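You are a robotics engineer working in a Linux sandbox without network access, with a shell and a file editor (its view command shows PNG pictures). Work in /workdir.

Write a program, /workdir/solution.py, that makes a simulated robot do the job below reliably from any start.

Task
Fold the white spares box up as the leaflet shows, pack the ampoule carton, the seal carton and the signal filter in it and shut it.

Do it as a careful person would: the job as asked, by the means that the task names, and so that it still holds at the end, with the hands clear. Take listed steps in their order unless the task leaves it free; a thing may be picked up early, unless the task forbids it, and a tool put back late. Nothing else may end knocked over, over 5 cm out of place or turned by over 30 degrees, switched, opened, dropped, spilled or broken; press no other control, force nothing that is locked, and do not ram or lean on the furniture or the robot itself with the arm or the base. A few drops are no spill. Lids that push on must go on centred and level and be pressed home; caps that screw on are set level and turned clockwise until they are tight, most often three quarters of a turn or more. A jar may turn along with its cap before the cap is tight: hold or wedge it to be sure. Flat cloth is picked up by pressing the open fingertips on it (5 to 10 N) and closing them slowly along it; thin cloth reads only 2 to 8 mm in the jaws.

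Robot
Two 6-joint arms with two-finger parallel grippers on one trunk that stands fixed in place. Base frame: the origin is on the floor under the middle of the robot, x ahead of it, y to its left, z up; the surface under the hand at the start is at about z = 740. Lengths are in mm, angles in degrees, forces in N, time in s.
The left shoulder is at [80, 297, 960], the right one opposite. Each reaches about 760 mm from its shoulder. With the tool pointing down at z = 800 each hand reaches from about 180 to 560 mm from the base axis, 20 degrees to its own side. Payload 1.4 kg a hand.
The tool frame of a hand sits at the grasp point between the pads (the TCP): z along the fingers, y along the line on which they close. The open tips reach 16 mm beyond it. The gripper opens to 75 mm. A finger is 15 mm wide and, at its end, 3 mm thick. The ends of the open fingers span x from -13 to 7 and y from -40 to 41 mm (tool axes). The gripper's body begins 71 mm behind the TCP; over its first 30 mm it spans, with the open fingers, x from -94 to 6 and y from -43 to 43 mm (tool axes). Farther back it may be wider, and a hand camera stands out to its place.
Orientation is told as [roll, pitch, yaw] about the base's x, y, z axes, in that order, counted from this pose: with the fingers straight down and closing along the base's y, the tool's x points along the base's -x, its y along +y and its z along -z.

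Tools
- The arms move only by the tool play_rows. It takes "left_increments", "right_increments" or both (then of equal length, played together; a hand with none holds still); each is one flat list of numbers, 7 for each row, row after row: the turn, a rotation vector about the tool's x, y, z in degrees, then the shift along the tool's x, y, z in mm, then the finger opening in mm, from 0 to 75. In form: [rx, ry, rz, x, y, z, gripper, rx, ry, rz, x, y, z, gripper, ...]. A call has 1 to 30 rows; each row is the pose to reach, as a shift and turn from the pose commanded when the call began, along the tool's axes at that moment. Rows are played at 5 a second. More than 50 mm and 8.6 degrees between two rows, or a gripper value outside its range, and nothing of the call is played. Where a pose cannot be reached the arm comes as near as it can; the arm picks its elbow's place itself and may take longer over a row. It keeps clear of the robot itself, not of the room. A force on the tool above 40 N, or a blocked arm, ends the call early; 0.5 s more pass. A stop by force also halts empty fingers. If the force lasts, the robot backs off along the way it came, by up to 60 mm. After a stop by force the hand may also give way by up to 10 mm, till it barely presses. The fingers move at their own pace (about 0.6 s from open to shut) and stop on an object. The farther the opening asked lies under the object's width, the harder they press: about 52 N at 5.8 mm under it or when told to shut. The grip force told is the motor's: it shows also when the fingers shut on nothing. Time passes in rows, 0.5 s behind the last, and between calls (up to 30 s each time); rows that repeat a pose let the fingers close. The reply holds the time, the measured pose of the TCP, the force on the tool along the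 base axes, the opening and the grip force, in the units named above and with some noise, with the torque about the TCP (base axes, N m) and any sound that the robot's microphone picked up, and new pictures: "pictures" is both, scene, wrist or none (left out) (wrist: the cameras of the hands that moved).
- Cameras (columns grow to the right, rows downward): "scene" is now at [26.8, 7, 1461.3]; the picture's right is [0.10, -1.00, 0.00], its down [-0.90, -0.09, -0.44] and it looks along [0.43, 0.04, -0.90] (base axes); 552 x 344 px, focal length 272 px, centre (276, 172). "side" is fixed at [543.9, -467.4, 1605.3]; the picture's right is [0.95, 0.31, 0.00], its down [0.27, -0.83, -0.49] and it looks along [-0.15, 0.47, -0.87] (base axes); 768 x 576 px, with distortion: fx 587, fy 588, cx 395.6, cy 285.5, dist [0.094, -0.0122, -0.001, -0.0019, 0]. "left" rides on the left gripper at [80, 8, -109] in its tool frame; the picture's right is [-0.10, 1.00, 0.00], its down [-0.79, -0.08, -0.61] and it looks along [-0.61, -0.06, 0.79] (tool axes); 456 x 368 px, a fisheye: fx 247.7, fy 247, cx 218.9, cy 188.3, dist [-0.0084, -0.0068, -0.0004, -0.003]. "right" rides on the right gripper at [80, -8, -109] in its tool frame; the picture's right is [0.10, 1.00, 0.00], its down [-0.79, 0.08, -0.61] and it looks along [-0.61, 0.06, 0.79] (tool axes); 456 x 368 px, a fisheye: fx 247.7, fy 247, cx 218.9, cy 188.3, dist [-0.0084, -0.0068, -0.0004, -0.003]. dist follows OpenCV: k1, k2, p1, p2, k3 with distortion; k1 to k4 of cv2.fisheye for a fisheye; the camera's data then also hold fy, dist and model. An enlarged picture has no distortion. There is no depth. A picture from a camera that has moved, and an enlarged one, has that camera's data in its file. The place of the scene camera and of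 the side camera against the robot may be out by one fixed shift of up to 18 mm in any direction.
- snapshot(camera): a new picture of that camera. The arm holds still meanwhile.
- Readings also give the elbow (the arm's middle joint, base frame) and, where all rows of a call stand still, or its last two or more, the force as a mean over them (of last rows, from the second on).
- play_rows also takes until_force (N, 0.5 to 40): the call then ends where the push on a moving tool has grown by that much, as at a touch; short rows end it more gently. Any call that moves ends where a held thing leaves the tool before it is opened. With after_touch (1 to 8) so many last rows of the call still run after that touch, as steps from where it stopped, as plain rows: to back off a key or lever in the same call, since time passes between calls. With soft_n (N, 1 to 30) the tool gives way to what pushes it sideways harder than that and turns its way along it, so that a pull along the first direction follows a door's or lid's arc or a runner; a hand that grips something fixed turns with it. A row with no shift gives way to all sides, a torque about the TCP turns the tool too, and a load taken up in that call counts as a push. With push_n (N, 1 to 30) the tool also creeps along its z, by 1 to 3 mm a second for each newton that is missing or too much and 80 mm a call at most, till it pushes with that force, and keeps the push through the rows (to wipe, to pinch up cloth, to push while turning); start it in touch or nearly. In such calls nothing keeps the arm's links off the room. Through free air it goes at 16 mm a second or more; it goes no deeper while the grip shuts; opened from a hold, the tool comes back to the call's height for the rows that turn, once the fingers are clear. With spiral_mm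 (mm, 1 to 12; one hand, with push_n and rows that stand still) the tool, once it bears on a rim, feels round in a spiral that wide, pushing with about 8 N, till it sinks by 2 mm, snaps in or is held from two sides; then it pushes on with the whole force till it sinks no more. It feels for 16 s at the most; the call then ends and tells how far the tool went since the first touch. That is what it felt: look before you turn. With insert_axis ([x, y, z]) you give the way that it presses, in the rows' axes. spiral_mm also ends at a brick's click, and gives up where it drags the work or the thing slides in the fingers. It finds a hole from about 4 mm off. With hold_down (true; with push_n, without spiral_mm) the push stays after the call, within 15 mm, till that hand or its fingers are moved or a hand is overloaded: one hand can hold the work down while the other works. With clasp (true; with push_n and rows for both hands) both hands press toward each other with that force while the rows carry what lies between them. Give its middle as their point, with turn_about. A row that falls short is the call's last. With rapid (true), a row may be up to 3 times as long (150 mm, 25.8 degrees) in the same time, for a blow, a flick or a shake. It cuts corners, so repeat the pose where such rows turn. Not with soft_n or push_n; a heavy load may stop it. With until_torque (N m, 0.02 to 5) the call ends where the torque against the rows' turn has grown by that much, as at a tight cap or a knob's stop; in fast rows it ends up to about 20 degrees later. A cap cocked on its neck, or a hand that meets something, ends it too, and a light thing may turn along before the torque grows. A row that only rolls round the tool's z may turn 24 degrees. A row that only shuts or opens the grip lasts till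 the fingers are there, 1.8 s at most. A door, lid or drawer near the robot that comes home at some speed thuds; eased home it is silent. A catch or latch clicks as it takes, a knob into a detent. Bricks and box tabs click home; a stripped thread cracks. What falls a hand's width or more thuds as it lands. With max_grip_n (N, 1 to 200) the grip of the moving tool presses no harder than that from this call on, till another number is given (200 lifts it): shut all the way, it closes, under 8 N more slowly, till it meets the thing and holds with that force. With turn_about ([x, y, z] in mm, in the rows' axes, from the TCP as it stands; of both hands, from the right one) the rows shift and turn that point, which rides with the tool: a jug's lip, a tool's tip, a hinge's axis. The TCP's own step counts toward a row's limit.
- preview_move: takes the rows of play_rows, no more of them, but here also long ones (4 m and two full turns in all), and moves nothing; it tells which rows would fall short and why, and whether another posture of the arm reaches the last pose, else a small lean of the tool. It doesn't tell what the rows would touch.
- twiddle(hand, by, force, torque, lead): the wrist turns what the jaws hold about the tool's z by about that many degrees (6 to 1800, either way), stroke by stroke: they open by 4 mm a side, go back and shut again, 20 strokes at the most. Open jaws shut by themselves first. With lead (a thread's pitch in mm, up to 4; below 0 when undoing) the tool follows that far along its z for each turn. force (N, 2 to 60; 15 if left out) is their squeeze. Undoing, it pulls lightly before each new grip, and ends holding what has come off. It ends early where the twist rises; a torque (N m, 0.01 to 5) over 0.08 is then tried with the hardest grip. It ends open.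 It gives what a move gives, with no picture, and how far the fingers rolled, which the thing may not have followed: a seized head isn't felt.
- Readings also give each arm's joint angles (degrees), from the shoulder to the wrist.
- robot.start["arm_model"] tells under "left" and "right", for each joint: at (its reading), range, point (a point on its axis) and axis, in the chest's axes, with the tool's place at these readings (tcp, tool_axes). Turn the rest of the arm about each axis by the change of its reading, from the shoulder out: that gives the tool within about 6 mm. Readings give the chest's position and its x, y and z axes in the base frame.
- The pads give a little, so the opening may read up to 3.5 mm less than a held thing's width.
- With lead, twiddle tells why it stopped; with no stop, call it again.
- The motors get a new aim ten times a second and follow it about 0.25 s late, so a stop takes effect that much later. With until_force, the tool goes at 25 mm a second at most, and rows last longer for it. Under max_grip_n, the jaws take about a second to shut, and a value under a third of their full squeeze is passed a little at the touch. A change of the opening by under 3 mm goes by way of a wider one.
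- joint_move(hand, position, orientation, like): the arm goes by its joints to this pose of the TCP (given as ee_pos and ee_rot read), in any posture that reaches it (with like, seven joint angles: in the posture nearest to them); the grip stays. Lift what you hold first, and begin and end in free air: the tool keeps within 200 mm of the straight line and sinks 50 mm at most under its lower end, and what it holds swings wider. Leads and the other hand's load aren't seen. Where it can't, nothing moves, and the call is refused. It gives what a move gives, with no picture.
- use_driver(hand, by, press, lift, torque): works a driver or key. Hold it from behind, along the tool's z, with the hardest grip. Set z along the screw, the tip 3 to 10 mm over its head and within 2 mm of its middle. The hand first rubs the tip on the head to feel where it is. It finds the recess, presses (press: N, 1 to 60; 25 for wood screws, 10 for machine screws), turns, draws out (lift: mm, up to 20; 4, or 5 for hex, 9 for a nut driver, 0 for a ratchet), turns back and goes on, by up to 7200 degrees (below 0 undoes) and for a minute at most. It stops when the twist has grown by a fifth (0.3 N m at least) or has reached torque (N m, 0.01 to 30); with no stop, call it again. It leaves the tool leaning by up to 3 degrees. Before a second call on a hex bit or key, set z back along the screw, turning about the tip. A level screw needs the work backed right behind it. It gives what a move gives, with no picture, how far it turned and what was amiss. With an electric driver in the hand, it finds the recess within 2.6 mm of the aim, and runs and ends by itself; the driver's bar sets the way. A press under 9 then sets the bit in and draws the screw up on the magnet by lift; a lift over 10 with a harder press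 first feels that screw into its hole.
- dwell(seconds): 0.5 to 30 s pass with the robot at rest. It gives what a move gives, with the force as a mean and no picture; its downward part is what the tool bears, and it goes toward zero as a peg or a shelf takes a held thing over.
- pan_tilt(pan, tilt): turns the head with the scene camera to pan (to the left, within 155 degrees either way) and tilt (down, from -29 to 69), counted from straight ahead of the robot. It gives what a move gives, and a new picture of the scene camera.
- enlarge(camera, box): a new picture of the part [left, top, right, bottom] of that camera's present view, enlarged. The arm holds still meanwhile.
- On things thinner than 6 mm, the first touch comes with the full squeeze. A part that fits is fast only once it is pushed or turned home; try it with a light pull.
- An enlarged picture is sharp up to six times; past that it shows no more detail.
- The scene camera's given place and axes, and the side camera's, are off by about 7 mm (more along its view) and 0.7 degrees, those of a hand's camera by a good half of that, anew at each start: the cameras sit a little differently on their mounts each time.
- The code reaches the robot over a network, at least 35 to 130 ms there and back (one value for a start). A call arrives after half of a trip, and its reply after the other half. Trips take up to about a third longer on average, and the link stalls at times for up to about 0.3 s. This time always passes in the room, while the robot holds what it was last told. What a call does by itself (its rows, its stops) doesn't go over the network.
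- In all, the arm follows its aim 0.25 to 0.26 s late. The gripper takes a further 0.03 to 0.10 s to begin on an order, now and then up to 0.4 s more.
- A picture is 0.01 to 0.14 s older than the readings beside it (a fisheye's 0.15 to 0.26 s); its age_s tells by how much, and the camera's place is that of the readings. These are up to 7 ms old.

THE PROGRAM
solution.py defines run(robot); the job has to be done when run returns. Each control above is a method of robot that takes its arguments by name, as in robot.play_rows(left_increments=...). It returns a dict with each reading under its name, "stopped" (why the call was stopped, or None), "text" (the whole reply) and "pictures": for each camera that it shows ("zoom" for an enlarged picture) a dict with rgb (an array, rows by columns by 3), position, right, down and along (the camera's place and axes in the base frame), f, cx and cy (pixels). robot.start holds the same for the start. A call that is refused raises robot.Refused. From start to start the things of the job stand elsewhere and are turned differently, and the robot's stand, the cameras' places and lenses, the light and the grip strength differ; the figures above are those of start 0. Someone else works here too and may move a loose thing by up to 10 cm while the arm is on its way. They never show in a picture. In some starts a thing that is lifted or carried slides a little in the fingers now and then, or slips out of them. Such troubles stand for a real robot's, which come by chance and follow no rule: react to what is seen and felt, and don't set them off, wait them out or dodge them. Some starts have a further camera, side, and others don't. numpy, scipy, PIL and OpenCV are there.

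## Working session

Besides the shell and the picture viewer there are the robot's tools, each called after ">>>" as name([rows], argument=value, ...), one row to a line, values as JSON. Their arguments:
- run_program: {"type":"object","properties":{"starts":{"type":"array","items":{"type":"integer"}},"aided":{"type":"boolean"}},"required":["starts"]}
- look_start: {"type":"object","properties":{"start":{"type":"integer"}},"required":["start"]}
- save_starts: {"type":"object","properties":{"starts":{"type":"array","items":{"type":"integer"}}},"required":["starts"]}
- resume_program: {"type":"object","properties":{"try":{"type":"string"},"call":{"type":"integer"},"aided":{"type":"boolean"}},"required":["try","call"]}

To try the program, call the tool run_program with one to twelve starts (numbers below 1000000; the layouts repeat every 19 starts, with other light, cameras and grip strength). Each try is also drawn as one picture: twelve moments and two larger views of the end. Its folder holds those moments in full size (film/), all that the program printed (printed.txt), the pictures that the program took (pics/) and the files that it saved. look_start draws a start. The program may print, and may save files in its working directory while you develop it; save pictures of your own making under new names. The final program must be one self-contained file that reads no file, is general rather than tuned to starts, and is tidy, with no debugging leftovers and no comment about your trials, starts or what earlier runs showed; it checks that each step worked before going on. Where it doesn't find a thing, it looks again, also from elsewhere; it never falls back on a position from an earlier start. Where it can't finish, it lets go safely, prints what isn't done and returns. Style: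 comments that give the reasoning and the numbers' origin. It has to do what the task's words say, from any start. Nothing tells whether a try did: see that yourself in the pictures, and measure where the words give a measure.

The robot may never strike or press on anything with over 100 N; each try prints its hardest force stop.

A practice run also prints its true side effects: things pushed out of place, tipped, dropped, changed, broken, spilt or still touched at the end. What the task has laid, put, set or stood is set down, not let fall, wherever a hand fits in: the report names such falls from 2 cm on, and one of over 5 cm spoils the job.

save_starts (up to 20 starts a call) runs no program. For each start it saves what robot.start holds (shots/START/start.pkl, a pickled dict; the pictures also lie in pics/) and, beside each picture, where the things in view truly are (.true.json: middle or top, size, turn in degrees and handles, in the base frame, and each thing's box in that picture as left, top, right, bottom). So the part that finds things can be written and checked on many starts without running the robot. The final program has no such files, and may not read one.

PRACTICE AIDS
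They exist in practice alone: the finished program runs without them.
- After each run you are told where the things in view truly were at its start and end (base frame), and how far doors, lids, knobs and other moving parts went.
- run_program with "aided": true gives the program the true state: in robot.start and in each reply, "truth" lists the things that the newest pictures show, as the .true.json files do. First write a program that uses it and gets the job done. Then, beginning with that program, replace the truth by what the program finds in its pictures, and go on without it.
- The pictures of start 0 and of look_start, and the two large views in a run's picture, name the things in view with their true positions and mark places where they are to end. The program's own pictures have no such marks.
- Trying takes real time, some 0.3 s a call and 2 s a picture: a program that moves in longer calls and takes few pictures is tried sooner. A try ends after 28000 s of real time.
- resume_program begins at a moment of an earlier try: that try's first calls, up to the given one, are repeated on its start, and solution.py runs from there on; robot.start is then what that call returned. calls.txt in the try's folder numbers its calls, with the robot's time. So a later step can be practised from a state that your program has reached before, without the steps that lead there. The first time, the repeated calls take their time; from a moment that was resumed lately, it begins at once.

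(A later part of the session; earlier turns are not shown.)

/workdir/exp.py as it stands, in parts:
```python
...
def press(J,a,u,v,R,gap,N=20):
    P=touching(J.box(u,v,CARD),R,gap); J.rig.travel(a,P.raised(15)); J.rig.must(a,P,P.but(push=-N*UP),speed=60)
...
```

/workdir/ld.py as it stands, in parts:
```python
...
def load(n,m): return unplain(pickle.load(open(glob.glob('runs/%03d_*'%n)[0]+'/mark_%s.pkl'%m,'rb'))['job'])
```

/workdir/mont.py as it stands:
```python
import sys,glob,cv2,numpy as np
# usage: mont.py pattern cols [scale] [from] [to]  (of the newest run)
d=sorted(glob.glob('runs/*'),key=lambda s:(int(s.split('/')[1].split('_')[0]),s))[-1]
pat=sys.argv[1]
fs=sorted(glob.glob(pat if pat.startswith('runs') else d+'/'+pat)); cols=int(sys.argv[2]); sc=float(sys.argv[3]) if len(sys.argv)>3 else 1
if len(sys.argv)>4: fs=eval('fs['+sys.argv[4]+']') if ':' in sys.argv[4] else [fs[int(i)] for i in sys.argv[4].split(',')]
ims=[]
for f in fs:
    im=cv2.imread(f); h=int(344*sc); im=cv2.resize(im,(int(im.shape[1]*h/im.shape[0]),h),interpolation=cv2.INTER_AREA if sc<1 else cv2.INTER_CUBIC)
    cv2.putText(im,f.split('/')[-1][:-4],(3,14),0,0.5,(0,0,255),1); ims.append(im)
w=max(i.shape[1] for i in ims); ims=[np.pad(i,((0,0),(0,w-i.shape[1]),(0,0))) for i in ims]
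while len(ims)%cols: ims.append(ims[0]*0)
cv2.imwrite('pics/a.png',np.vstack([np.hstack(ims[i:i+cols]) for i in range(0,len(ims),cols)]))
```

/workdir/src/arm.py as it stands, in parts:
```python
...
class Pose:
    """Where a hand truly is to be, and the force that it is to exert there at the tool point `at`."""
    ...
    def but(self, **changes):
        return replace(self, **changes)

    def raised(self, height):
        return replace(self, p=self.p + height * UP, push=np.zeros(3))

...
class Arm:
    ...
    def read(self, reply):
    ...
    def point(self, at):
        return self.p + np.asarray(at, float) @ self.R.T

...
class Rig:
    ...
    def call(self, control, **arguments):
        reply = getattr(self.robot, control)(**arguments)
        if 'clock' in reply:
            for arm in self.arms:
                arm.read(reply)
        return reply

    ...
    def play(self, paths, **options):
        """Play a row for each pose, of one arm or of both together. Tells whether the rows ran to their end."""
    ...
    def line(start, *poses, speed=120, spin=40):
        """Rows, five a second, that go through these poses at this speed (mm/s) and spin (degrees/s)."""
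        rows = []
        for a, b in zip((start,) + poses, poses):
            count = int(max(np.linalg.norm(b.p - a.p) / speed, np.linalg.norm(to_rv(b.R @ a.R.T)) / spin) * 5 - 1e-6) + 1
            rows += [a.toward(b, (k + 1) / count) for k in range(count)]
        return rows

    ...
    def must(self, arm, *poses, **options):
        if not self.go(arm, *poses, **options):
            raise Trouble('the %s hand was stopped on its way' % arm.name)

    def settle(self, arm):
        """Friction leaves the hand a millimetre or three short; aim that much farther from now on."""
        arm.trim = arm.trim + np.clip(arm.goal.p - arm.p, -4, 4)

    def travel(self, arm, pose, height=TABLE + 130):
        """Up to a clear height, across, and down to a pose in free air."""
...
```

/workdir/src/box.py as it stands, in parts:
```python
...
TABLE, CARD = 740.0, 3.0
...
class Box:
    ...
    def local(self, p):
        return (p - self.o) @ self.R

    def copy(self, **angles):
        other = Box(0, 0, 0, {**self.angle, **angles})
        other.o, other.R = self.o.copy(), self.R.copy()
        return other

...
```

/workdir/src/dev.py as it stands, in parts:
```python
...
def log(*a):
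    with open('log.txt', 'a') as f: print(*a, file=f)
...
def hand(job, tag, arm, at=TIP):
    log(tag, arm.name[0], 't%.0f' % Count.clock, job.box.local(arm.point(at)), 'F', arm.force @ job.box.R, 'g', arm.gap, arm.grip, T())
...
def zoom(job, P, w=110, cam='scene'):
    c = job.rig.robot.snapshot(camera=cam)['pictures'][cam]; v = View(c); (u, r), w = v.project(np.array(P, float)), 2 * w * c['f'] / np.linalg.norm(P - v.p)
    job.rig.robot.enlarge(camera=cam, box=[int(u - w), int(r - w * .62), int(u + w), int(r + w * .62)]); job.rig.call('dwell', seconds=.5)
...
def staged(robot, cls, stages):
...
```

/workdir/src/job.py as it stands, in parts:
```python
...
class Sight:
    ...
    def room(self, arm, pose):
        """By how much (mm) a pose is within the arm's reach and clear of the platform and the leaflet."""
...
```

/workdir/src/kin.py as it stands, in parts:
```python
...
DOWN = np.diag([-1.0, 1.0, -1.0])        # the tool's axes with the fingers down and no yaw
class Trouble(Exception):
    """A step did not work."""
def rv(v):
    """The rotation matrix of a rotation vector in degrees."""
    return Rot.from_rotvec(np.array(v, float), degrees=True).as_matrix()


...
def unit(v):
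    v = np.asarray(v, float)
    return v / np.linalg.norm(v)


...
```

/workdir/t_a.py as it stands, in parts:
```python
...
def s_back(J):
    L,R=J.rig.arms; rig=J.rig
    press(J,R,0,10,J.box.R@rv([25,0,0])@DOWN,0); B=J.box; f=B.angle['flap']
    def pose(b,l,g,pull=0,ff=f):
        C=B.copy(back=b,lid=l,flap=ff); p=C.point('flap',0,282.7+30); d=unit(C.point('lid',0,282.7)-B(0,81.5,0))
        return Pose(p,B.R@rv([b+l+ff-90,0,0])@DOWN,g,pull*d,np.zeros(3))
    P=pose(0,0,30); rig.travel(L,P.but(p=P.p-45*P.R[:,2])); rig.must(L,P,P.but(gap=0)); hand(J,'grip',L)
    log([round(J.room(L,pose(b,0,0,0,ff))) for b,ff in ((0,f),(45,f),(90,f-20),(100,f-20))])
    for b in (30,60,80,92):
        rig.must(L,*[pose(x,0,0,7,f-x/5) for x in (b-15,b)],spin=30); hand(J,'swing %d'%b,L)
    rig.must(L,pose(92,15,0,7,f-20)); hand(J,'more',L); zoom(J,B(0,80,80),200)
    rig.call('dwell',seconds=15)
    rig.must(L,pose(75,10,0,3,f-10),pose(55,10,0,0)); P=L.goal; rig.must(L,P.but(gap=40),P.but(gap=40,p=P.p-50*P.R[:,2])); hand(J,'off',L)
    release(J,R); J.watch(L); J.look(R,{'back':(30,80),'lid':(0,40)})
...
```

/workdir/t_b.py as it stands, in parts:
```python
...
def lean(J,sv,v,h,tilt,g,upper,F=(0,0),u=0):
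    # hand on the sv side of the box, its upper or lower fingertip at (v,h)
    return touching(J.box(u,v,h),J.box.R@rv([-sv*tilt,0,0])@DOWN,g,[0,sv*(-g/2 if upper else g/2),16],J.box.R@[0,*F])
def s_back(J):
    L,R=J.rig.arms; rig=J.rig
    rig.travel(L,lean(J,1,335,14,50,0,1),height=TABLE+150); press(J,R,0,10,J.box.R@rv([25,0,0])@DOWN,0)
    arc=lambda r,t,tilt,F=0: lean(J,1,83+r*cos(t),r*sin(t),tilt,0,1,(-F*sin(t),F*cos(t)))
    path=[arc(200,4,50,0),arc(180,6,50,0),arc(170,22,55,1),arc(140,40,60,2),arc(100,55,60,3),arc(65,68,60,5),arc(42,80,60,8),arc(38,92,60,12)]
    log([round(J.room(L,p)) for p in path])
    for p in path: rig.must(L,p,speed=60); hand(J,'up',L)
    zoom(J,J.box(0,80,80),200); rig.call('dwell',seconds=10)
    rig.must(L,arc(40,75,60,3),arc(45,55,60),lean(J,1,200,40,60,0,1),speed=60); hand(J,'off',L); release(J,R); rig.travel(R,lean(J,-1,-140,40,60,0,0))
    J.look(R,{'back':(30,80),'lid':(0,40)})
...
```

>>> resume_program(try="runs/047_start16", call=517, aided=true)

```text
start 16: the program crashed; ended at 879 s after 46 calls; force stops 1, the hardest at 40 N; side effects: kit flap is still touched; picture: runs/048_start16/film.png
truly, at the start (base frame, mm): white spares box middle [379.0, -60.0, 741.0], turned -2.0 degrees; ampoule carton middle [331.0, -437.0, 750.0], turned -107.0 degrees; white spares box inside top [379.0, -58.0, 743.0], turned -2.0 degrees; seal carton middle [614.0, -366.0, 750.0], turned -179.0 degrees; signal filter middle [469.0, 313.0, 750.0], turned 12.0 degrees; white spares box inner wall middle [374.0, -219.0, 741.0], turned to -0.0 degrees (shut 90.0, open 0.0); white spares box wall top middle [374.0, -193.0, 741.0], turned to -0.0 degrees (shut 90.0, open 0.0); white spares box lid flap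 middle [389.0, 243.0, 741.0], turned to 0.0 degrees (shut 90.0, open 0.0); white spares box left front ear middle [250.0, -163.0, 741.0], turned to -0.0 degrees (shut 90.0, open 0.0); white spares box front wall middle [375.0, -165.0, 741.0], turned to -0.0 degrees (shut 90.0, open 0.0); white spares box left side middle [253.0, -55.0, 741.0], turned to 0.0 degrees (shut 90.0, open 0.0); white spares box right front ear middle [501.0, -171.0, 741.0], turned to -0.0 degrees (shut 90.0, open 0.0); white spares box lid middle [386.0, 147.0, 741.0], turned to 0.0 degrees (shut 90.0, open 0.0); white spares box left lid wing middle [271.0, 154.0, 741.0], turned to 0.0 degrees (shut 90.0, open 0.0); white spares box right side middle [505.0, -64.0, 741.0], turned to 0.0 degrees (shut 90.0, open 0.0); white spares box right lid wing middle [502.0, 146.0, 741.0], turned to 0.0 degrees (shut 90.0, open 0.0)
truly, at the end (base frame, mm): white spares box middle [364.0, -85.0, 742.0], turned 0.0 degrees; ampoule carton middle [331.0, -437.0, 750.0], turned -107.0 degrees; white spares box inside top [364.0, -84.0, 743.0], turned 0.0 degrees; seal carton middle [614.0, -366.0, 750.0], turned -179.0 degrees; signal filter middle [469.0, 313.0, 750.0], turned 12.0 degrees; white spares box lid flap middle [365.0, 199.0, 799.0], turned to 58.9 degrees (shut 90.0, open 0.0); white spares box inner wall middle [363.0, -160.0, 767.0], turned to 97.2 degrees (shut 90.0, open 0.0); white spares box back wall middle [364.0, 20.0, 743.0], turned to 2.5 degrees (shut 90.0, open 0.0); white spares box front wall middle [363.0, -167.0, 766.0], turned to 89.5 degrees (shut 90.0, open 0.0); white spares box right back ear middle [439.0, -7.0, 766.0], turned to 88.4 degrees (shut 90.0, open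 0.0); white spares box wall top middle [363.0, -164.0, 790.0], turned to 81.9 degrees (shut 90.0, open 0.0); white spares box left back ear middle [289.0, -8.0, 766.0], turned to 93.2 degrees (shut 90.0, open 0.0); white spares box right side middle [466.0, -86.0, 766.0], turned to 88.8 degrees (shut 90.0, open 0.0); white spares box left side middle [262.0, -85.0, 766.0], turned to 89.3 degrees (shut 90.0, open 0.0); white spares box lid middle [365.0, 119.0, 762.0], turned to 11.2 degrees (shut 90.0, open 0.0); white spares box left front ear middle [291.0, -163.0, 766.0], turned to 89.6 degrees (shut 90.0, open 0.0)
truly, parts that move: white spares box inner wall turns from 90 (shut) to 0 (open) degrees: -0 at the start, -0 to 97.5 on the way, 97.2 at the end; white spares box wall top turns from 90 (shut) to 0 (open) degrees: -0 at the start, -0 to 81.9 on the way, 81.9 at the end; white spares box lid flap turns from 90 (shut) to 0 (open) degrees: 0 at the start, 0 to 110.7 on the way, 58.9 at the end; white spares box left front ear turns from 90 (shut) to 0 (open) degrees: -0 at the start, -0 to 90 on the way, 89.6 at the end; white spares box front wall turns from 90 (shut) to 0 (open) degrees: -0 at the start, -0 to 90.5 on the way, 89.5 at the end; white spares box left side turns from 90 (shut) to 0 (open) degrees: 0 at the start, 0 to 89.8 on the way, 89.3 at the end; white spares box right front ear turns from 90 (shut) to 0 (open) degrees: -0 at the start, -0 to -0 on the way, -0 at the end; white spares box lid turns from 90 (shut) to 0 (open) degrees: 0 at the start, -0.4 to 12.4 on the way, 11.2 at the end
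Traceback (most recent call last):
  File "solution.py", line 1173, in run
    def run(robot): staged(robot,Folder,[s_e2,s_back,s_shut])
                    ~~~~~~^^^^^^^^^^^^^^^^^^^^^^^^^^^^^^^^^^^
  File "solution.py", line 1052, in staged
    f(job)
    ~^^^^^
  File "solution.py", line 1154, in s_back
    for p in path: rig.must(L,p,speed=60); hand(J,'up',L)
                   ~~~~~~~~^^^^^^^^^^^^^^
  File "solution.py", line 622, in must
    raise Trouble('the %s hand was stopped on its way' % arm.name)
<run_path>.Trouble: the left hand was stopped on its way
```

```bash
cd /workdir; ./lg | sed -E 's/(s-|s\+|fe-|fe\+|fw|top|iw)=(8[0-9]|9[0-9]) //g' | cut -c1-250
```

```text
  look1 201/267 181/261 223/240 [371.3 -68.7  -0.2] y-0.2 fl=57 be-=82 w-=90 be+=73 w+=91   TRUE be-=82 be+=74 w-=93 w+=89 | 363 -64 741 y0 t0
  look2 410/503 136/210 290/324 [372.7 -70.3  -0.4] y-0.4 fl=57 be-=82 w-=89 be+=74 w+=92   TRUE be-=82 be+=74 w-=93 w+=89 | 363 -64 742 y0 t0
back ear- room [35, 35, 39]
back ear- l t823 [-92.6  48.3  31.5] F [1.  0.8 0.6] g 1.8 57.9 be-=159 be+=74 w-=93 w+=89 | 364 -64 742 y0 t0
  look3 407/493 148/227 298/329 [374.1 -69.3  -0. ] y-0.5 fl=57 be-=94 w-=89 be+=74 w+=92   TRUE be-=93 be+=74 w-=93 | 364 -64 741 y0 t0
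  look4 219/258 175/238 405/432 [374.  -70.    0.1] y-0.4 fl=56 be-=94 w-=89 be+=74 w+=91   TRUE be-=93 be+=74 w+=89 | 364 -64 741 y0 t0
back ear+ room [18, 21, 29]
back ear+ l t849 [78.6 48.6 29.5] F [0.3 0.  1.5] g 2.3 58.3 be-=93 be+=148 w+=89 | 361 -66 741 y2 t0
  look5 229/261 182/247 416/445 [372.5 -68.7  -0.2] y0.5 fl=56 be-=94 w-=89 be+=89 w+=91   TRUE be-=93 be+=89 w+=89 | 364 -65 742 y0 t0
MARK s_back 556 867.0
[97, 97, 97, 83, 86, 90, 93, 96]
up l t875 [ -1.5 286.7  11.4] F [1.1 2.  1.4] g 0.1 43.4 be-=93 be+=89 fl=62 | 363 -65 741 y0 t0
up l t876 [  0.2 282.5   7.7] F [1.5 8.3 0.2] g 0.1 43.3 be-=93 be+=89 bw=1 lid=2 fl=62 | 363 -65 741 y0 t0
up l t878 [  0.7 273.7  47.4] F [-0.1 12.3  1.5] g 0.1 43.1 be-=93 be+=89 bw=4 lid=12 fl=61 | 364 -66 741 y0 t0
    > play_rows stopped in row 3 (right hand): the force on the tool passed its limit at 40 N (the readings are from after the stop); the commanded pose is now the measured one
```

```bash
cd /workdir; python3 - <<'EOF'
s=open('t_b.py').read()
s=s.replace("""    rig.travel(L,lean(J,1,335,14,50,0,1),height=TABLE+150); press(J,R,0,10,J.box.R@rv([25,0,0])@DOWN,0)
""","""    B=J.box; f=B.angle['flap']
    def pose(b,g,pull=0):
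        ff=f-b/3; C=B.copy(back=b,flap=ff)
        return Pose(C.point('flap',0,282.7+30),B.R@rv([b+ff-90,0,0])@DOWN,g,pull*unit(C.point('lid',0,282.7)-B(0,81.5,0)),np.zeros(3))
    P=pose(0,30); rig.travel(L,P.but(p=P.p-45*P.R[:,2])); press(J,R,0,10,J.box.R@rv([25,0,0])@DOWN,0); rig.must(L,P,P.but(gap=0)); hand(J,'grip',L)
    log([round(J.room(L,pose(b,0,8))) for b in (0,30,55)])
    rig.must(L,*[pose(b,0,8) for b in (10,25,40,55,55,55)],spin=30); hand(J,'swing',L)
    rig.must(L,pose(40,0,3),pose(25,0)); P=L.goal; rig.must(L,P.but(gap=40),P.but(gap=40,p=P.p-50*P.R[:,2])); hand(J,'off',L)
    rig.must(L,lean(J,1,330,110,40,0,1),lean(J,1,320,16,55,0,1),speed=200)
""").replace("[arc(200,4,50,0),arc(180,6,50,0),arc(170,22,55,1)","[arc(180,6,55,0),arc(160,22,55,1)")
open('t_b.py','w').write(s)
EOF
./mk exp.py t_b.py 48:s_back
```

```text
try runs/048_start16 call 556
```

>>> resume_program(try="runs/048_start16", call=556, aided=true)

```text
start 16: the program ran to its end; ended at 931 s after 42 calls; force stops 0; side effects: kit back is still touched; kit lid is still touched; picture: runs/049_start16/film.png
truly, at the start (base frame, mm): white spares box middle [379.0, -60.0, 741.0], turned -2.0 degrees; ampoule carton middle [331.0, -437.0, 750.0], turned -107.0 degrees; white spares box inside top [379.0, -58.0, 743.0], turned -2.0 degrees; seal carton middle [614.0, -366.0, 750.0], turned -179.0 degrees; signal filter middle [469.0, 313.0, 750.0], turned 12.0 degrees; white spares box inner wall middle [374.0, -219.0, 741.0], turned to -0.0 degrees (shut 90.0, open 0.0); white spares box wall top middle [374.0, -193.0, 741.0], turned to -0.0 degrees (shut 90.0, open 0.0); white spares box lid flap middle [389.0, 243.0, 741.0], turned to 0.0 degrees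 (shut 90.0, open 0.0); white spares box left front ear middle [250.0, -163.0, 741.0], turned to -0.0 degrees (shut 90.0, open 0.0); white spares box front wall middle [375.0, -165.0, 741.0], turned to -0.0 degrees (shut 90.0, open 0.0); white spares box left side middle [253.0, -55.0, 741.0], turned to 0.0 degrees (shut 90.0, open 0.0); white spares box right front ear middle [501.0, -171.0, 741.0], turned to -0.0 degrees (shut 90.0, open 0.0); white spares box lid middle [386.0, 147.0, 741.0], turned to 0.0 degrees (shut 90.0, open 0.0); white spares box left lid wing middle [271.0, 154.0, 741.0], turned to 0.0 degrees (shut 90.0, open 0.0); white spares box right side middle [505.0, -64.0, 741.0], turned to 0.0 degrees (shut 90.0, open 0.0); white spares box right lid wing middle [502.0, 146.0, 741.0], turned to 0.0 degrees (shut 90.0, open 0.0)
truly, at the end (base frame, mm): white spares box middle [362.0, -60.0, 741.0], turned 1.0 degrees; ampoule carton middle [331.0, -437.0, 750.0], turned -107.0 degrees; white spares box inside top [362.0, -58.0, 743.0], turned 1.0 degrees; seal carton middle [614.0, -366.0, 750.0], turned -179.0 degrees; signal filter middle [469.0, 313.0, 750.0], turned 12.0 degrees; white spares box back wall middle [360.0, 21.0, 766.0], turned to 90.7 degrees (shut 90.0, open 0.0); white spares box lid middle [361.0, -52.0, 814.0], turned to 70.4 degrees (shut 90.0, open 0.0); white spares box front wall middle [363.0, -142.0, 766.0], turned to 89.5 degrees (shut 90.0, open 0.0); white spares box wall top middle [363.0, -139.0, 790.0], turned to 81.8 degrees (shut 90.0, open 0.0); white spares box left back ear middle [285.0, 14.0, 766.0], turned to 96.5 degrees (shut 90.0, open 0.0); white spares box right back ear middle [436.0, 16.0,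 766.0], turned to 96.3 degrees (shut 90.0, open 0.0); white spares box inner wall middle [363.0, -135.0, 767.0], turned to 97.2 degrees (shut 90.0, open 0.0); white spares box lid flap middle [363.0, -141.0, 829.0], turned to 49.2 degrees (shut 90.0, open 0.0); white spares box left lid wing middle [265.0, -62.0, 798.0], turned to 92.8 degrees (shut 90.0, open 0.0); white spares box right lid wing middle [459.0, -59.0, 798.0], turned to 88.7 degrees (shut 90.0, open 0.0); white spares box left side middle [260.0, -61.0, 766.0], turned to 89.2 degrees (shut 90.0, open 0.0)
truly, parts that move: white spares box inner wall turns from 90 (shut) to 0 (open) degrees: -0 at the start, -0 to 97.4 on the way, 97.2 at the end; white spares box wall top turns from 90 (shut) to 0 (open) degrees: -0 at the start, -0 to 81.9 on the way, 81.8 at the end; white spares box lid flap turns from 90 (shut) to 0 (open) degrees: 0 at the start, 0 to 58.7 on the way, 49.2 at the end; white spares box left front ear turns from 90 (shut) to 0 (open) degrees: -0 at the start, -0 to -0 on the way, -0 at the end; white spares box front wall turns from 90 (shut) to 0 (open) degrees: -0 at the start, -0 to 90.5 on the way, 89.5 at the end; white spares box left side turns from 90 (shut) to 0 (open) degrees: 0 at the start, 0 to 89.8 on the way, 89.2 at the end; white spares box right front ear turns from 90 (shut) to 0 (open) degrees: -0 at the start, -0 to 90 on the way, 89.6 at the end; white spares box lid turns from 90 (shut) to 0 (open) degrees: 0 at the start, -0.3 to 70.4 on the way, 70.4 at the end
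```

```bash
cd /workdir; cat > l2 <<'EOF'
#!/bin/bash
cd /workdir; ./lg | sed -E 's/(s-|s\+|fe-|fe\+|be-|be\+|fw|top|iw)=(8[0-9]|9[0-9]) //g' | cut -c1-250
EOF
chmod +x l2; ./l2
```

```text
grip l t875 [ -0.8 290.5  16.6] F [-0.1  0.2  2.5] g 2.0 57.8 w+=89 fl=55 | 363 -65 741 y0 t0
[99, 111, 38]
swing l t878 [ -2.5 201.3 180.2] F [ 0.5 -2.4 -6.5] g 2.0 57.7 bw=46 lid=9 w+=89 fl=37 | 363 -63 741 y1 t0
off l t882 [ -1.6 284.4 144.2] F [ 1.6 -0.4 -2.5] g 40.1 0.1 bw=15 w-=93 fl=49 | 364 -63 741 y0 t0
[97, 97, 83, 86, 90, 93, 96]
up l t886 [ -3.2 263.3  17.6] F [ 0.8  0.5 -1. ] g 0.1 43.5 bw=15 w-=93 fl=49 | 364 -63 741 y0 t0
up l t887 [ -0.6 232.2  60.9] F [ 1.8  1.7 -1.1] g 0.1 44.3 bw=26 lid=3 w+=89 fl=49 | 364 -63 741 y0 t0
up l t889 [ -1.7 187.8  95.1] F [ 3.7  2.4 -2.4] g 0.1 44.1 bw=38 lid=7 w-=93 w+=89 fl=49 | 364 -63 741 y0 t0
up l t890 [ -1.5 138.4  90.4] F [ 3.2  1.7 -0.5] g 0.1 44.2 bw=54 lid=8 w-=93 w+=89 fl=49 | 364 -63 741 y0 t0
up l t892 [ -1.4 100.5  79.9] F [1.2 2.2 2.2] g 0.1 43.9 bw=75 lid=7 w-=93 w+=89 | 364 -63 741 y0 t0
up l t893 [-3.6 78.3 68.7] F [-1.5  5.8  4.3] g 0.1 43.8 bw=91 lid=10 w-=93 w+=89 | 364 -63 741 y0 t0
up l t894 [-4.1 71.8 67.1] F [-1.8 11.   5.4] g 0.1 44.3 be-=100 be+=100 bw=91 lid=25 w-=93 w+=89 | 364 -63 741 y0 t0
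off l t908 [ -2.4 199.4  41.2] F [-2.2 -0.4  1.5] g 0.1 44.0 bw=45 lid=9 fl=49 | 364 -64 741 y0 t0
  look1 49/180 38/104 525/609 [371.3 -68.2   0.4] y0.6 bw=45 lid=7 fl=55 w-=91 w+=90   TRUE bw=44 lid=9 w-=93 w+=89 fl=49 | 363 -63 741 y0 t0
MARK s_shut 582 914.6
near l t918 [ -2.4 201.2  28.7] F [ 1.2  0.3 -0.1] g 60.4 0.0 bw=44 lid=9 w-=93 w+=89 fl=49 | 363 -63 741 y0 t0
    R [  1.4 -86.4  32.5] [  1.4 -86.3  32.6] [ 3.  -2.6 -2.3] 0.1
push l t920 [ -2.6 127.1  34.9] F [-0.5  2.2  1. ] g 60.4 0.0 bw=76 lid=12 w-=93 w+=89 | 363 -61 741 y0 t0
    R [ -1.  -80.4  36.3] [ -1.  -80.4  36.4] [ 0.6 -0.6 -0.1] 0.1
push l t921 [-3.4 93.9 41.4] F [-0.9  3.3  0.5] g 60.3 0.2 bw=91 lid=24 w-=93 w+=89 | 363 -57 747 y0 t3
    R [ -2.5 -77.7  37.2] [ -2.5 -77.6  37.3] [ 0.4 -3.  -0.7] 0.1
push l t922 [-2.9 84.5 34.1] F [ 0.5 12.6 -0.1] g 60.6 1.3 bw=91 lid=38 w-=93 w+=89 | 363 -58 745 y0 t3
    R [ -2.5 -77.7  35.8] [ -2.5 -77.7  35.8] [ 0.1 -9.6 -1.1] 0.1
turn l t924 [-6.3 84.6 26.5] F [-2.8 11.2  0.8] g 60.6 1.8 be-=102 be+=102 bw=91 lid=54 w-=93 w+=89 fl=49 | 362 -59 741 y1 t0
    R [ -2.4 -77.7  35.8] [ -2.4 -77.7  35.9] [ 0.7 -9.7 -1.3] 0.1
turn l t925 [-5.2 84.5 27.1] F [-1.  12.   2.4] g 60.4 2.5 be-=104 be+=104 bw=91 lid=62 w-=93 w+=89 fl=49 | 362 -59 741 y1 t0
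    R [ -2.3 -77.9  35.4] [ -2.3 -77.9  35.5] [  0.8 -10.4  -2.7] 0.1
turn l t926 [-6.5 85.6 26.1] F [-2.5 12.4  0.5] g 61.1 4.2 be-=105 be+=104 bw=91 lid=69 w-=93 w+=89 fl=49 | 362 -59 742 y1 t0
    R [ -2.3 -77.9  35.6] [ -2.3 -77.8  35.7] [  0.8 -10.5  -1.4] 0.1
free l t928 [-3.  84.3 26.8] F [1.5 0.7 3.1] g 60.7 1.9 bw=91 lid=70 w-=93 w+=89 fl=49 | 362 -60 741 y1 t0
    R [ -2.3 -79.8  36.4] [ -2.3 -79.7  36.5] [-2.5  1.4  0.6] 0.1
  look2 80/151 43/114 235/302 [371.2 -60.6   0.6] y0.5 bw=92 lid=69 fl=52 w-=92 w+=90   TRUE bw=91 lid=70 w-=93 w+=89 fl=49 | 362 -60 741 y1 t0
MARK end 598 930.3
```

```bash
cd /workdir; python3 - <<'EOF'
import cv2,glob,numpy as np
z=sorted(glob.glob('runs/049*/pics/*zoom.png')); print(z)
a=np.hstack([cv2.resize(cv2.imread(f),(640,400)) for f in (z[0],z[2])])
f=[cv2.imread(f) for f in sorted(glob.glob('runs/049*/fit*.jpg'))]
cv2.imwrite('pics/a.png',np.vstack([a]+[cv2.resize(i,(1280,i.shape[0]*1280//i.shape[1]),interpolation=cv2.INTER_AREA) for i in f]))
EOF
```

```text
['runs/049_start16/pics/635_zoom.png', 'runs/049_start16/pics/644_zoom.png', 'runs/049_start16/pics/653_zoom.png', 'runs/049_start16/pics/660_zoom.png']
```

View /workdir/pics/a.png

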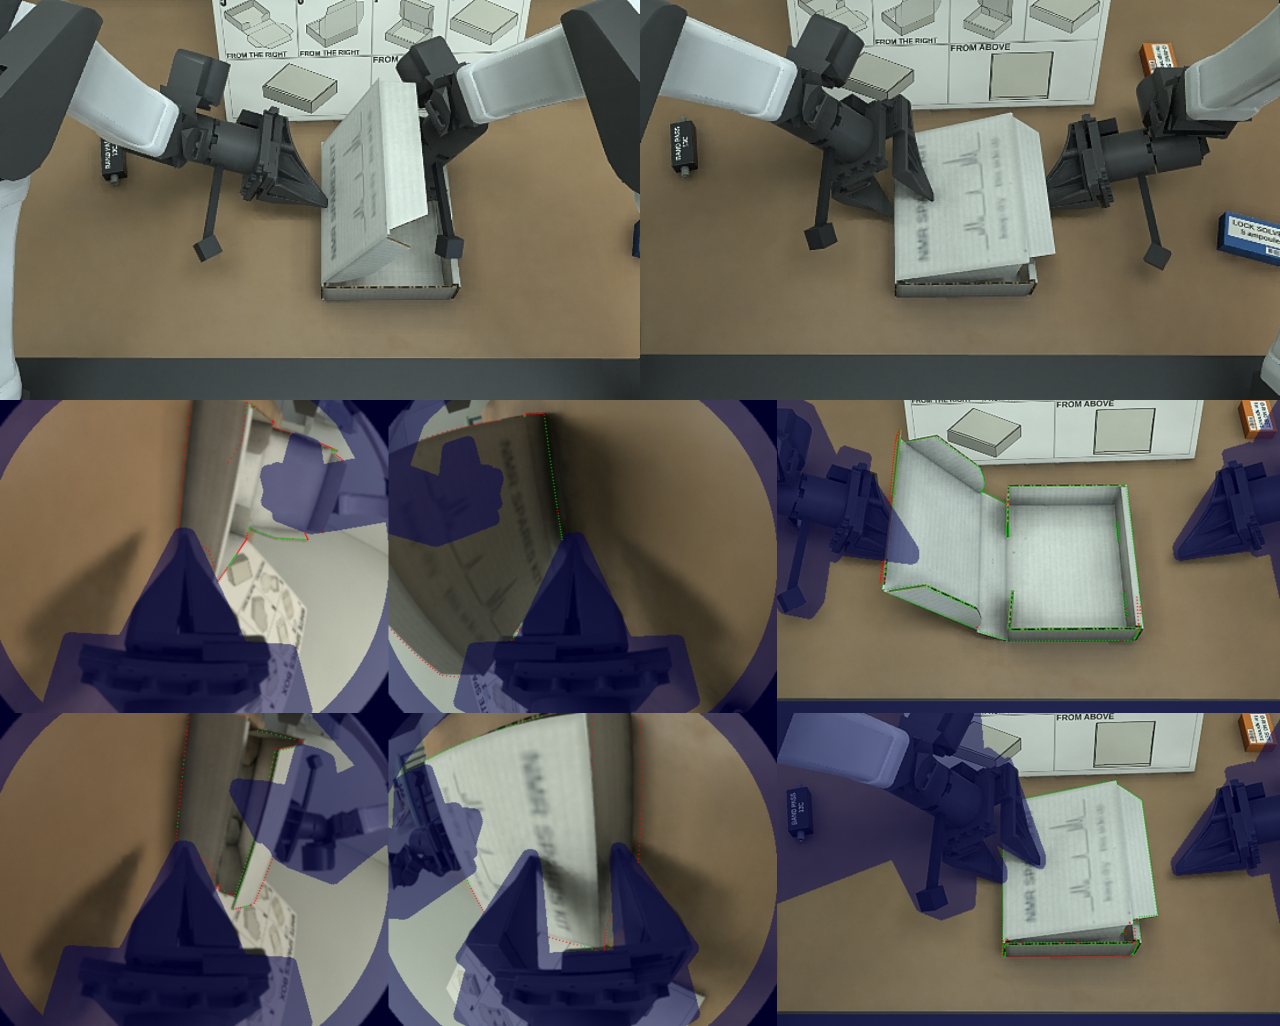

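```bash
cd /workdir
python3 - <<'EOF'
s=open('t_b.py').read()
s=s.replace("def run(robot): staged(robot,Folder,[s_e2,s_back,s_shut])","""def s_flap(J):
    L,R=J.rig.arms; rig=J.rig
    def both(tag,l,r,**k):
        a,b=rig.line(L.goal,*l,speed=30,spin=15),rig.line(R.goal,*r,speed=30,spin=15); n=max(len(a),len(b))
        stretch=lambda rows:[rows[int(np.ceil((i+1)*len(rows)/n))-1] for i in range(n)]
        ok=rig.play({L:stretch(a),R:stretch(b)}); hand(J,tag,L,[0,L.gap/2,16]); log('    R',J.box.local(R.point([0,-R.gap/2,16])),J.box.local(R.point([0,R.gap/2,16])),R.force@J.box.R,R.gap)
        if not ok: raise Trouble(tag)
    l=lambda t,F: lean(J,1,83,28,t,60,0,(-F,-4))
    r=lambda v,h,F=(0,0): lean(J,-1,v,h,66,42,1,F)
    rig.must(R,r(-130,100),r(-102,106),speed=80); rig.settle(R)
    both('touch',[l(40,2)],[r(-87,89)]); both('push',[l(40,6)],[r(-76,80,(6,-1))]); both('push',[l(40,15)],[r(-66,76,(15,0))]); zoom(J,J.box(0,-60,60),130)
    both('down',[l(36,15)],[r(-66,65,(15,-3))]); both('down',[l(33,15)],[r(-66,56,(15,-4))])
    both('off',[l(33,3)],[r(-70,58,(3,0))]); rig.must(R,r(-100,62),r(-100,120)); hand(J,'free',R); zoom(J,J.box(0,-60,60),130)
    top=lambda h,N=0: lean(J,-1,-60,h,35,0,1,(0,-N))
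    rig.must(R,top(100))
    for h,N in ((70,2),(60,4),(51,6),(51,14)): rig.must(R,top(h,N),speed=40); hand(J,'press',R)
    rig.must(L,l(33,0).but(p=l(33,0).p-25*l(33,0).R[:,2],push=np.zeros(3))); rig.must(L,L.goal.raised(80)); hand(J,'Loff',L)
    rig.must(R,top(53),top(90),speed=30); hand(J,'Roff',R); rig.must(R,R.goal.raised(80))
    for k in range(3): rig.call('dwell',seconds=10); hand(J,'wait',R)
    zoom(J,J.box(0,0,40),160)
def run(robot): staged(robot,Folder,[s_e2,s_back,s_shut,s_flap])""")
open('t_b.py','w').write(s)
EOF
./mk exp.py t_b.py 49:end:s_flap
```

```text
try runs/049_start16 call 598
```

>>> resume_program(try="runs/049_start16", call=598, aided=true)

```text
start 16: the program ran to its end; ended at 988 s after 29 calls; force stops 0; side effects: none; picture: runs/050_start16/film.png
truly, at the start (base frame, mm): white spares box middle [379.0, -60.0, 741.0], turned -2.0 degrees; ampoule carton middle [331.0, -437.0, 750.0], turned -107.0 degrees; white spares box inside top [379.0, -58.0, 743.0], turned -2.0 degrees; seal carton middle [614.0, -366.0, 750.0], turned -179.0 degrees; signal filter middle [469.0, 313.0, 750.0], turned 12.0 degrees; white spares box inner wall middle [374.0, -219.0, 741.0], turned to -0.0 degrees (shut 90.0, open 0.0); white spares box wall top middle [374.0, -193.0, 741.0], turned to -0.0 degrees (shut 90.0, open 0.0); white spares box lid flap middle [389.0, 243.0, 741.0], turned to 0.0 degrees (shut 90.0, open 0.0); white spares box left front ear middle [250.0, -163.0, 741.0], turned to -0.0 degrees (shut 90.0, open 0.0); white spares box front wall middle [375.0, -165.0, 741.0], turned to -0.0 degrees (shut 90.0, open 0.0); white spares box left side middle [253.0, -55.0, 741.0], turned to 0.0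 degrees (shut 90.0, open 0.0); white spares box right front ear middle [501.0, -171.0, 741.0], turned to -0.0 degrees (shut 90.0, open 0.0); white spares box lid middle [386.0, 147.0, 741.0], turned to 0.0 degrees (shut 90.0, open 0.0); white spares box left lid wing middle [271.0, 154.0, 741.0], turned to 0.0 degrees (shut 90.0, open 0.0); white spares box right side middle [505.0, -64.0, 741.0], turned to 0.0 degrees (shut 90.0, open 0.0); white spares box right lid wing middle [502.0, 146.0, 741.0], turned to 0.0 degrees (shut 90.0, open 0.0)
truly, at the end (base frame, mm): white spares box middle [360.0, -59.0, 741.0], turned 0.0 degrees; ampoule carton middle [331.0, -437.0, 750.0], turned -107.0 degrees; white spares box inside top [360.0, -57.0, 743.0], turned 0.0 degrees; seal carton middle [614.0, -366.0, 750.0], turned -179.0 degrees; signal filter middle [469.0, 313.0, 750.0], turned 12.0 degrees; white spares box back wall middle [360.0, 23.0, 766.0], turned to 88.1 degrees (shut 90.0, open 0.0); white spares box wall top middle [361.0, -138.0, 790.0], turned to 81.7 degrees (shut 90.0, open 0.0); white spares box lid middle [360.0, -52.0, 786.0], turned to 94.4 degrees (shut 90.0, open 0.0); white spares box left back ear middle [285.0, 19.0, 766.0], turned to 90.3 degrees (shut 90.0, open 0.0); white spares box right back ear middle [434.0, 20.0, 766.0], turned to 90.4 degrees (shut 90.0, open 0.0); white spares box inner wall middle [361.0, -134.0, 767.0], turned to 97.4 degrees (shut 90.0, open 0.0); white spares box front wall middle [361.0, -141.0, 766.0], turned to 89.5 degrees (shut 90.0, open 0.0); white spares box lid flap middle [361.0, -129.0, 763.0], turned to 85.4 degrees (shut 90.0, open 0.0); white spares box left front ear middle [288.0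, -138.0, 766.0], turned to 89.6 degrees (shut 90.0, open 0.0); white spares box left lid wing middle [264.0, -55.0, 768.0], turned to 92.5 degrees (shut 90.0, open 0.0); white spares box right lid wing middle [458.0, -54.0, 768.0], turned to 88.7 degrees (shut 90.0, open 0.0)
truly, parts that move: white spares box inner wall turns from 90 (shut) to 0 (open) degrees: -0 at the start, -0 to 97.5 on the way, 97.4 at the end; white spares box wall top turns from 90 (shut) to 0 (open) degrees: -0 at the start, -0 to 81.9 on the way, 81.7 at the end; white spares box lid flap turns from 90 (shut) to 0 (open) degrees: 0 at the start, 0 to 114.3 on the way, 85.4 at the end; white spares box left front ear turns from 90 (shut) to 0 (open) degrees: -0 at the start, -0 to 90.9 on the way, 89.6 at the end; white spares box front wall turns from 90 (shut) to 0 (open) degrees: -0 at the start, -0 to 90.6 on the way, 89.5 at the end; white spares box left side turns from 90 (shut) to 0 (open) degrees: 0 at the start, 0 to 89.6 on the way, 89.6 at the end; white spares box right front ear turns from 90 (shut) to 0 (open) degrees: -0 at the start, -0 to -0 on the way, -0 at the end; white spares box lid turns from 90 (shut) to 0 (open) degrees: 0 at the start, -0.3 to 94.4 on the way, 94.4 at the end
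```

```bash
cd /workdir; ./l2; python3 mont.py 'pics/*zoom.png' 3 0.9 '-3:'
```

```text
touch l t934 [-0.9 78.1 27.1] F [ 2.6 -1.   2. ] g 60.4 1.1 bw=90 lid=70 w-=93 w+=89 fl=49 | 361 -60 741 y1 t0
    R [   0.8 -104.1   55.8] [  0.6 -86.8  94.5] [-1.3 -0.3  1.2] 42.4
push l t935 [-4.2 74.8 28.3] F [0.  2.7 2.6] g 60.3 0.6 bw=89 lid=69 w-=93 w+=89 fl=95 | 360 -63 741 y0 t0
    R [ -0.3 -90.1  46.8] [ -0.6 -72.9  85.6] [ 0.7 -4.9  0.6] 42.4
push l t936 [-2.6 77.8 27.6] F [ 4.3 12.   0.3] g 61.0 4.1 bw=91 lid=67 w-=93 w+=89 fl=104 | 362 -59 741 y1 t0
    R [  0.7 -83.6  46.8] [  1.1 -66.8  85.7] [ -0.6 -17.6   3.4] 42.4
down l t938 [-4.4 80.2 28.8] F [ 1.  14.6  3.4] g 60.9 4.2 bw=91 lid=70 w-=93 w+=89 fl=107 | 362 -56 741 y1 t0
    R [  0.4 -80.7  41.9] [  1.1 -64.3  80.7] [ -3.2 -14.3   9.2] 42.1
down l t939 [-5.5 81.  28.6] F [-1.5 13.1  1.6] g 61.1 4.5 bw=91 lid=74 w-=93 w+=89 fl=114 | 362 -56 741 y1 t0
    R [  1.3 -81.   30.7] [  1.8 -64.2  69.4] [ -0.2 -12.6   7.1] 42.2
off l t940 [-4.2 81.8 29.2] F [-0.1  2.5  4. ] g 60.2 0.0 bw=89 lid=76 w-=93 w+=89 fl=102 | 362 -56 741 y1 t0
    R [  2.1 -83.3  28.5] [  1.8 -66.7  67.3] [-1.1 -0.9  1. ] 42.2
free r t942 [  -1.9 -106.9  101.1] F [-1.1  0.4 -2.3] g 42.2 0.0 bw=88 lid=78 w-=93 w+=89 fl=93 | 362 -57 741 y1 t0
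press r t946 [  2.  -58.8  73.8] F [ 3.  -1.7  3.2] g 0.0 40.1 bw=87 lid=85 w-=93 w+=89 fl=91 | 362 -58 741 y1 t0
press r t947 [  0.6 -62.8  56.9] F [ 0.5 -0.2  2.5] g 0.0 39.6 bw=87 lid=91 w-=92 w+=89 fl=88 | 361 -58 741 y1 t0
press r t948 [  0.1 -64.8  45.9] F [1.2 0.4 3.8] g 0.0 40.3 bw=89 lid=93 w-=92 w+=89 fl=87 | 360 -59 741 y0 t0
press r t949 [ -0.7 -64.5  46.2] F [-0.7  1.2 11.6] g 0.0 40.0 bw=89 lid=93 w-=92 w+=89 fl=87 | 360 -59 741 y0 t0
Loff l t951 [ -4.8  72.2 142.5] F [ 0.1  0.4 -1.6] g 60.3 0.1 bw=89 lid=94 w-=92 w+=89 fl=86 | 360 -59 741 y0 t0
Roff r t954 [ -2.3 -58.7  89.5] F [-0.9 -0.7 -2.4] g 0.0 40.2 bw=88 lid=94 w-=92 w+=89 fl=85 | 360 -59 741 y0 t0
wait r t966 [ -0.7 -58.  171.1] F [0.4 0.5 0.7] g 0.0 40.4 bw=88 lid=94 w-=92 w+=89 fl=85 | 360 -59 741 y0 t0
wait r t976 [ -0.9 -58.2 171.1] F [-0.9  0.1 -0.5] g 0.0 40.3 bw=88 lid=94 w-=92 w+=89 fl=85 | 360 -59 741 y0 t0
wait r t987 [ -0.4 -58.3 171.3] F [ 0.7 -0.  -0.5] g 0.0 40.4 bw=88 lid=94 w-=92 w+=89 fl=85 | 360 -59 741 y0 t0
MARK end 627 988.0
```

View /workdir/pics/a.png

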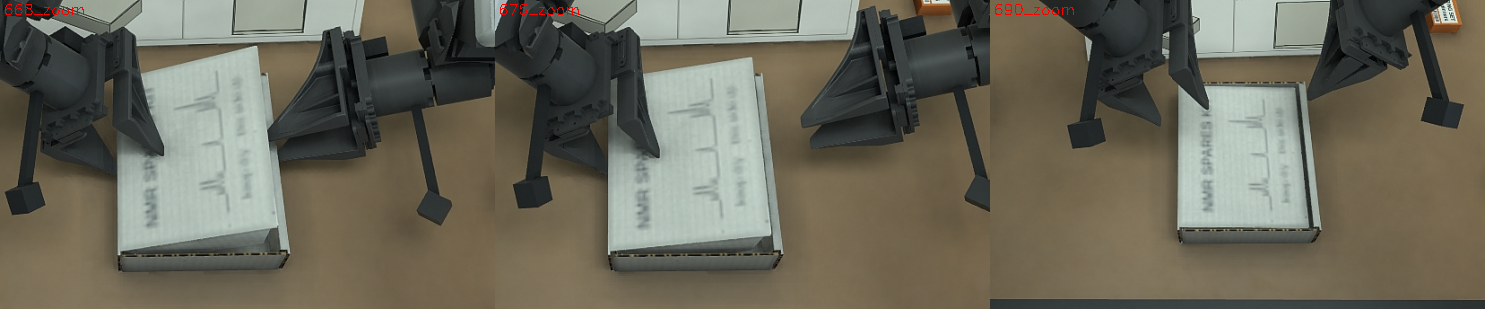

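```bash
cd /workdir
cp t_b.py old/t_b_050.py; ls shots | tr '\n' ' '; ls shots/2 shots/2/pics; python3 - <<'EOF'
import json,glob
t=json.load(open(glob.glob('/workdir/shots/2/pics/*scene*.true.json')[0]))
t=t if isinstance(t,list) else t.get('things',t)
for x in t:
    if 'spares box ' not in x['name']: print({k:v for k,v in x.items()})
for n in range(19):
    o={}
    for f in glob.glob('/workdir/shots/%d/pics/*.true.json'%n):
        t=json.load(open(f)); t=t if isinstance(t,list) else t.get('things',t)
        for x in t:
            if 'spares box ' not in x['name']: o[x['name']]=x
    print(n,' '.join('%s(%d,%d,%d)'%(k.split()[0][:4],*x['centre'][:2],x.get('yaw',0)) for k,x in sorted(o.items()) if 'centre' in x))
EOF
```

```text
0 1 10 11 12 13 14 15 16 17 18 2 3 4 5 6 7 8 9 shots/2:
pics
start.pkl

shots/2/pics:
000_left.json
000_left.png
000_left.true.json
000_right.json
000_right.png
000_right.true.json
000_scene.json
000_scene.png
000_scene.true.json
000_side.json
000_side.png
000_side.true.json
{'name': 'white spares box', 'centre': [283.0, 9.0, 741.0], 'size': [203.0, 163.0, 3.0], 'yaw': -16.0, 'tilt': 0, 'foot_top_z': [740.0, 743.0], 'box': [256, 180, 331, 251]}
{'name': 'ampoule carton', 'centre': [266.0, -285.0, 750.0], 'size': [92.0, 48.0, 20.0], 'yaw': -22.0, 'tilt': 0, 'foot_top_z': [740.0, 760.0], 'box': [380, 221, 409, 258]}
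{'name': 'seal carton', 'centre': [488.0, -267.0, 750.0], 'size': [62.0, 42.0, 20.0], 'yaw': 60.0, 'tilt': 0, 'foot_top_z': [740.0, 760.0], 'box': [387, 167, 398, 183]}
{'name': 'signal filter', 'centre': [237.0, 529.0, 750.0], 'size': [94.0, 30.0, 20.0], 'yaw': -36.0, 'tilt': 0, 'foot_top_z': [740.0, 760.0]}
0 ampo(305,-240,169) seal(448,-326,103) sign(331,407,-118) whit(404,127,-171)
1 ampo(341,-279,35) seal(494,-210,174) sign(476,439,-31) whit(321,76,-28)
2 ampo(266,-285,-22) seal(488,-267,60) sign(237,529,-36) whit(283,9,-16)
3 ampo(282,-290,163) seal(265,-193,-138) sign(325,508,18) whit(276,56,0)
4 ampo(566,-363,128) seal(407,-439,127) sign(346,401,-88) whit(382,-148,-15)
5 ampo(509,-298,-23) seal(403,-406,47) sign(267,415,-114) whit(307,-70,-6)
6 ampo(610,-187,-157) seal(504,-355,163) sign(425,374,31) whit(373,-38,-3)
7 ampo(378,-218,-76) leaf(636,127,-91) seal(467,-191,-87) sign(418,437,7) whit(303,63,8)
8 ampo(439,-276,-4) seal(300,-391,84) sign(335,390,109) whit(378,-17,5)
9 ampo(474,-328,-164) seal(460,-421,178) sign(467,362,145) whit(421,-63,-18)
10 ampo(343,-416,-41) seal(646,-366,-137) sign(450,271,-106) whit(428,-128,-12)
11 ampo(333,-492,-94) seal(483,-355,173) sign(631,226,-100) whit(419,-66,4)
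12 ampo(452,-441,-61) seal(614,-204,-159) sign(301,429,-58) whit(413,0,9)
13 ampo(335,-294,-99) seal(606,-199,-99) sign(473,407,112) whit(441,20,15)
14 ampo(328,-365,-149) seal(600,-236,61) sign(390,363,-77) whit(310,-78,-12)
15 ampo(431,-394,133) seal(548,-324,-176) sign(471,377,148) whit(334,-111,21)
16 ampo(331,-437,-107) seal(614,-366,-179) sign(469,313,12) whit(379,-60,-2)
17 ampo(316,-247,4) seal(496,-255,134) sign(554,396,-78) whit(435,1,29)
18 ampo(248,-383,-81) seal(488,-501,48) sign(365,234,18) whit(370,-124,26)
```

```bash
cd /workdir; python3 - <<'EOF'
import cv2,numpy as np
ims=[]
for n in (0,2,3,7,9,11,13,17,18,10,15,1):
    im=cv2.imread('shots/%d/pics/000_scene.png'%n); cv2.putText(im,str(n),(4,24),0,0.9,(0,0,255),2); ims.append(im)
cv2.imwrite('pics/a.png',np.vstack([np.hstack(ims[i:i+3]) for i in range(0,12,3)]))
EOF
```

```text
(no output)
```

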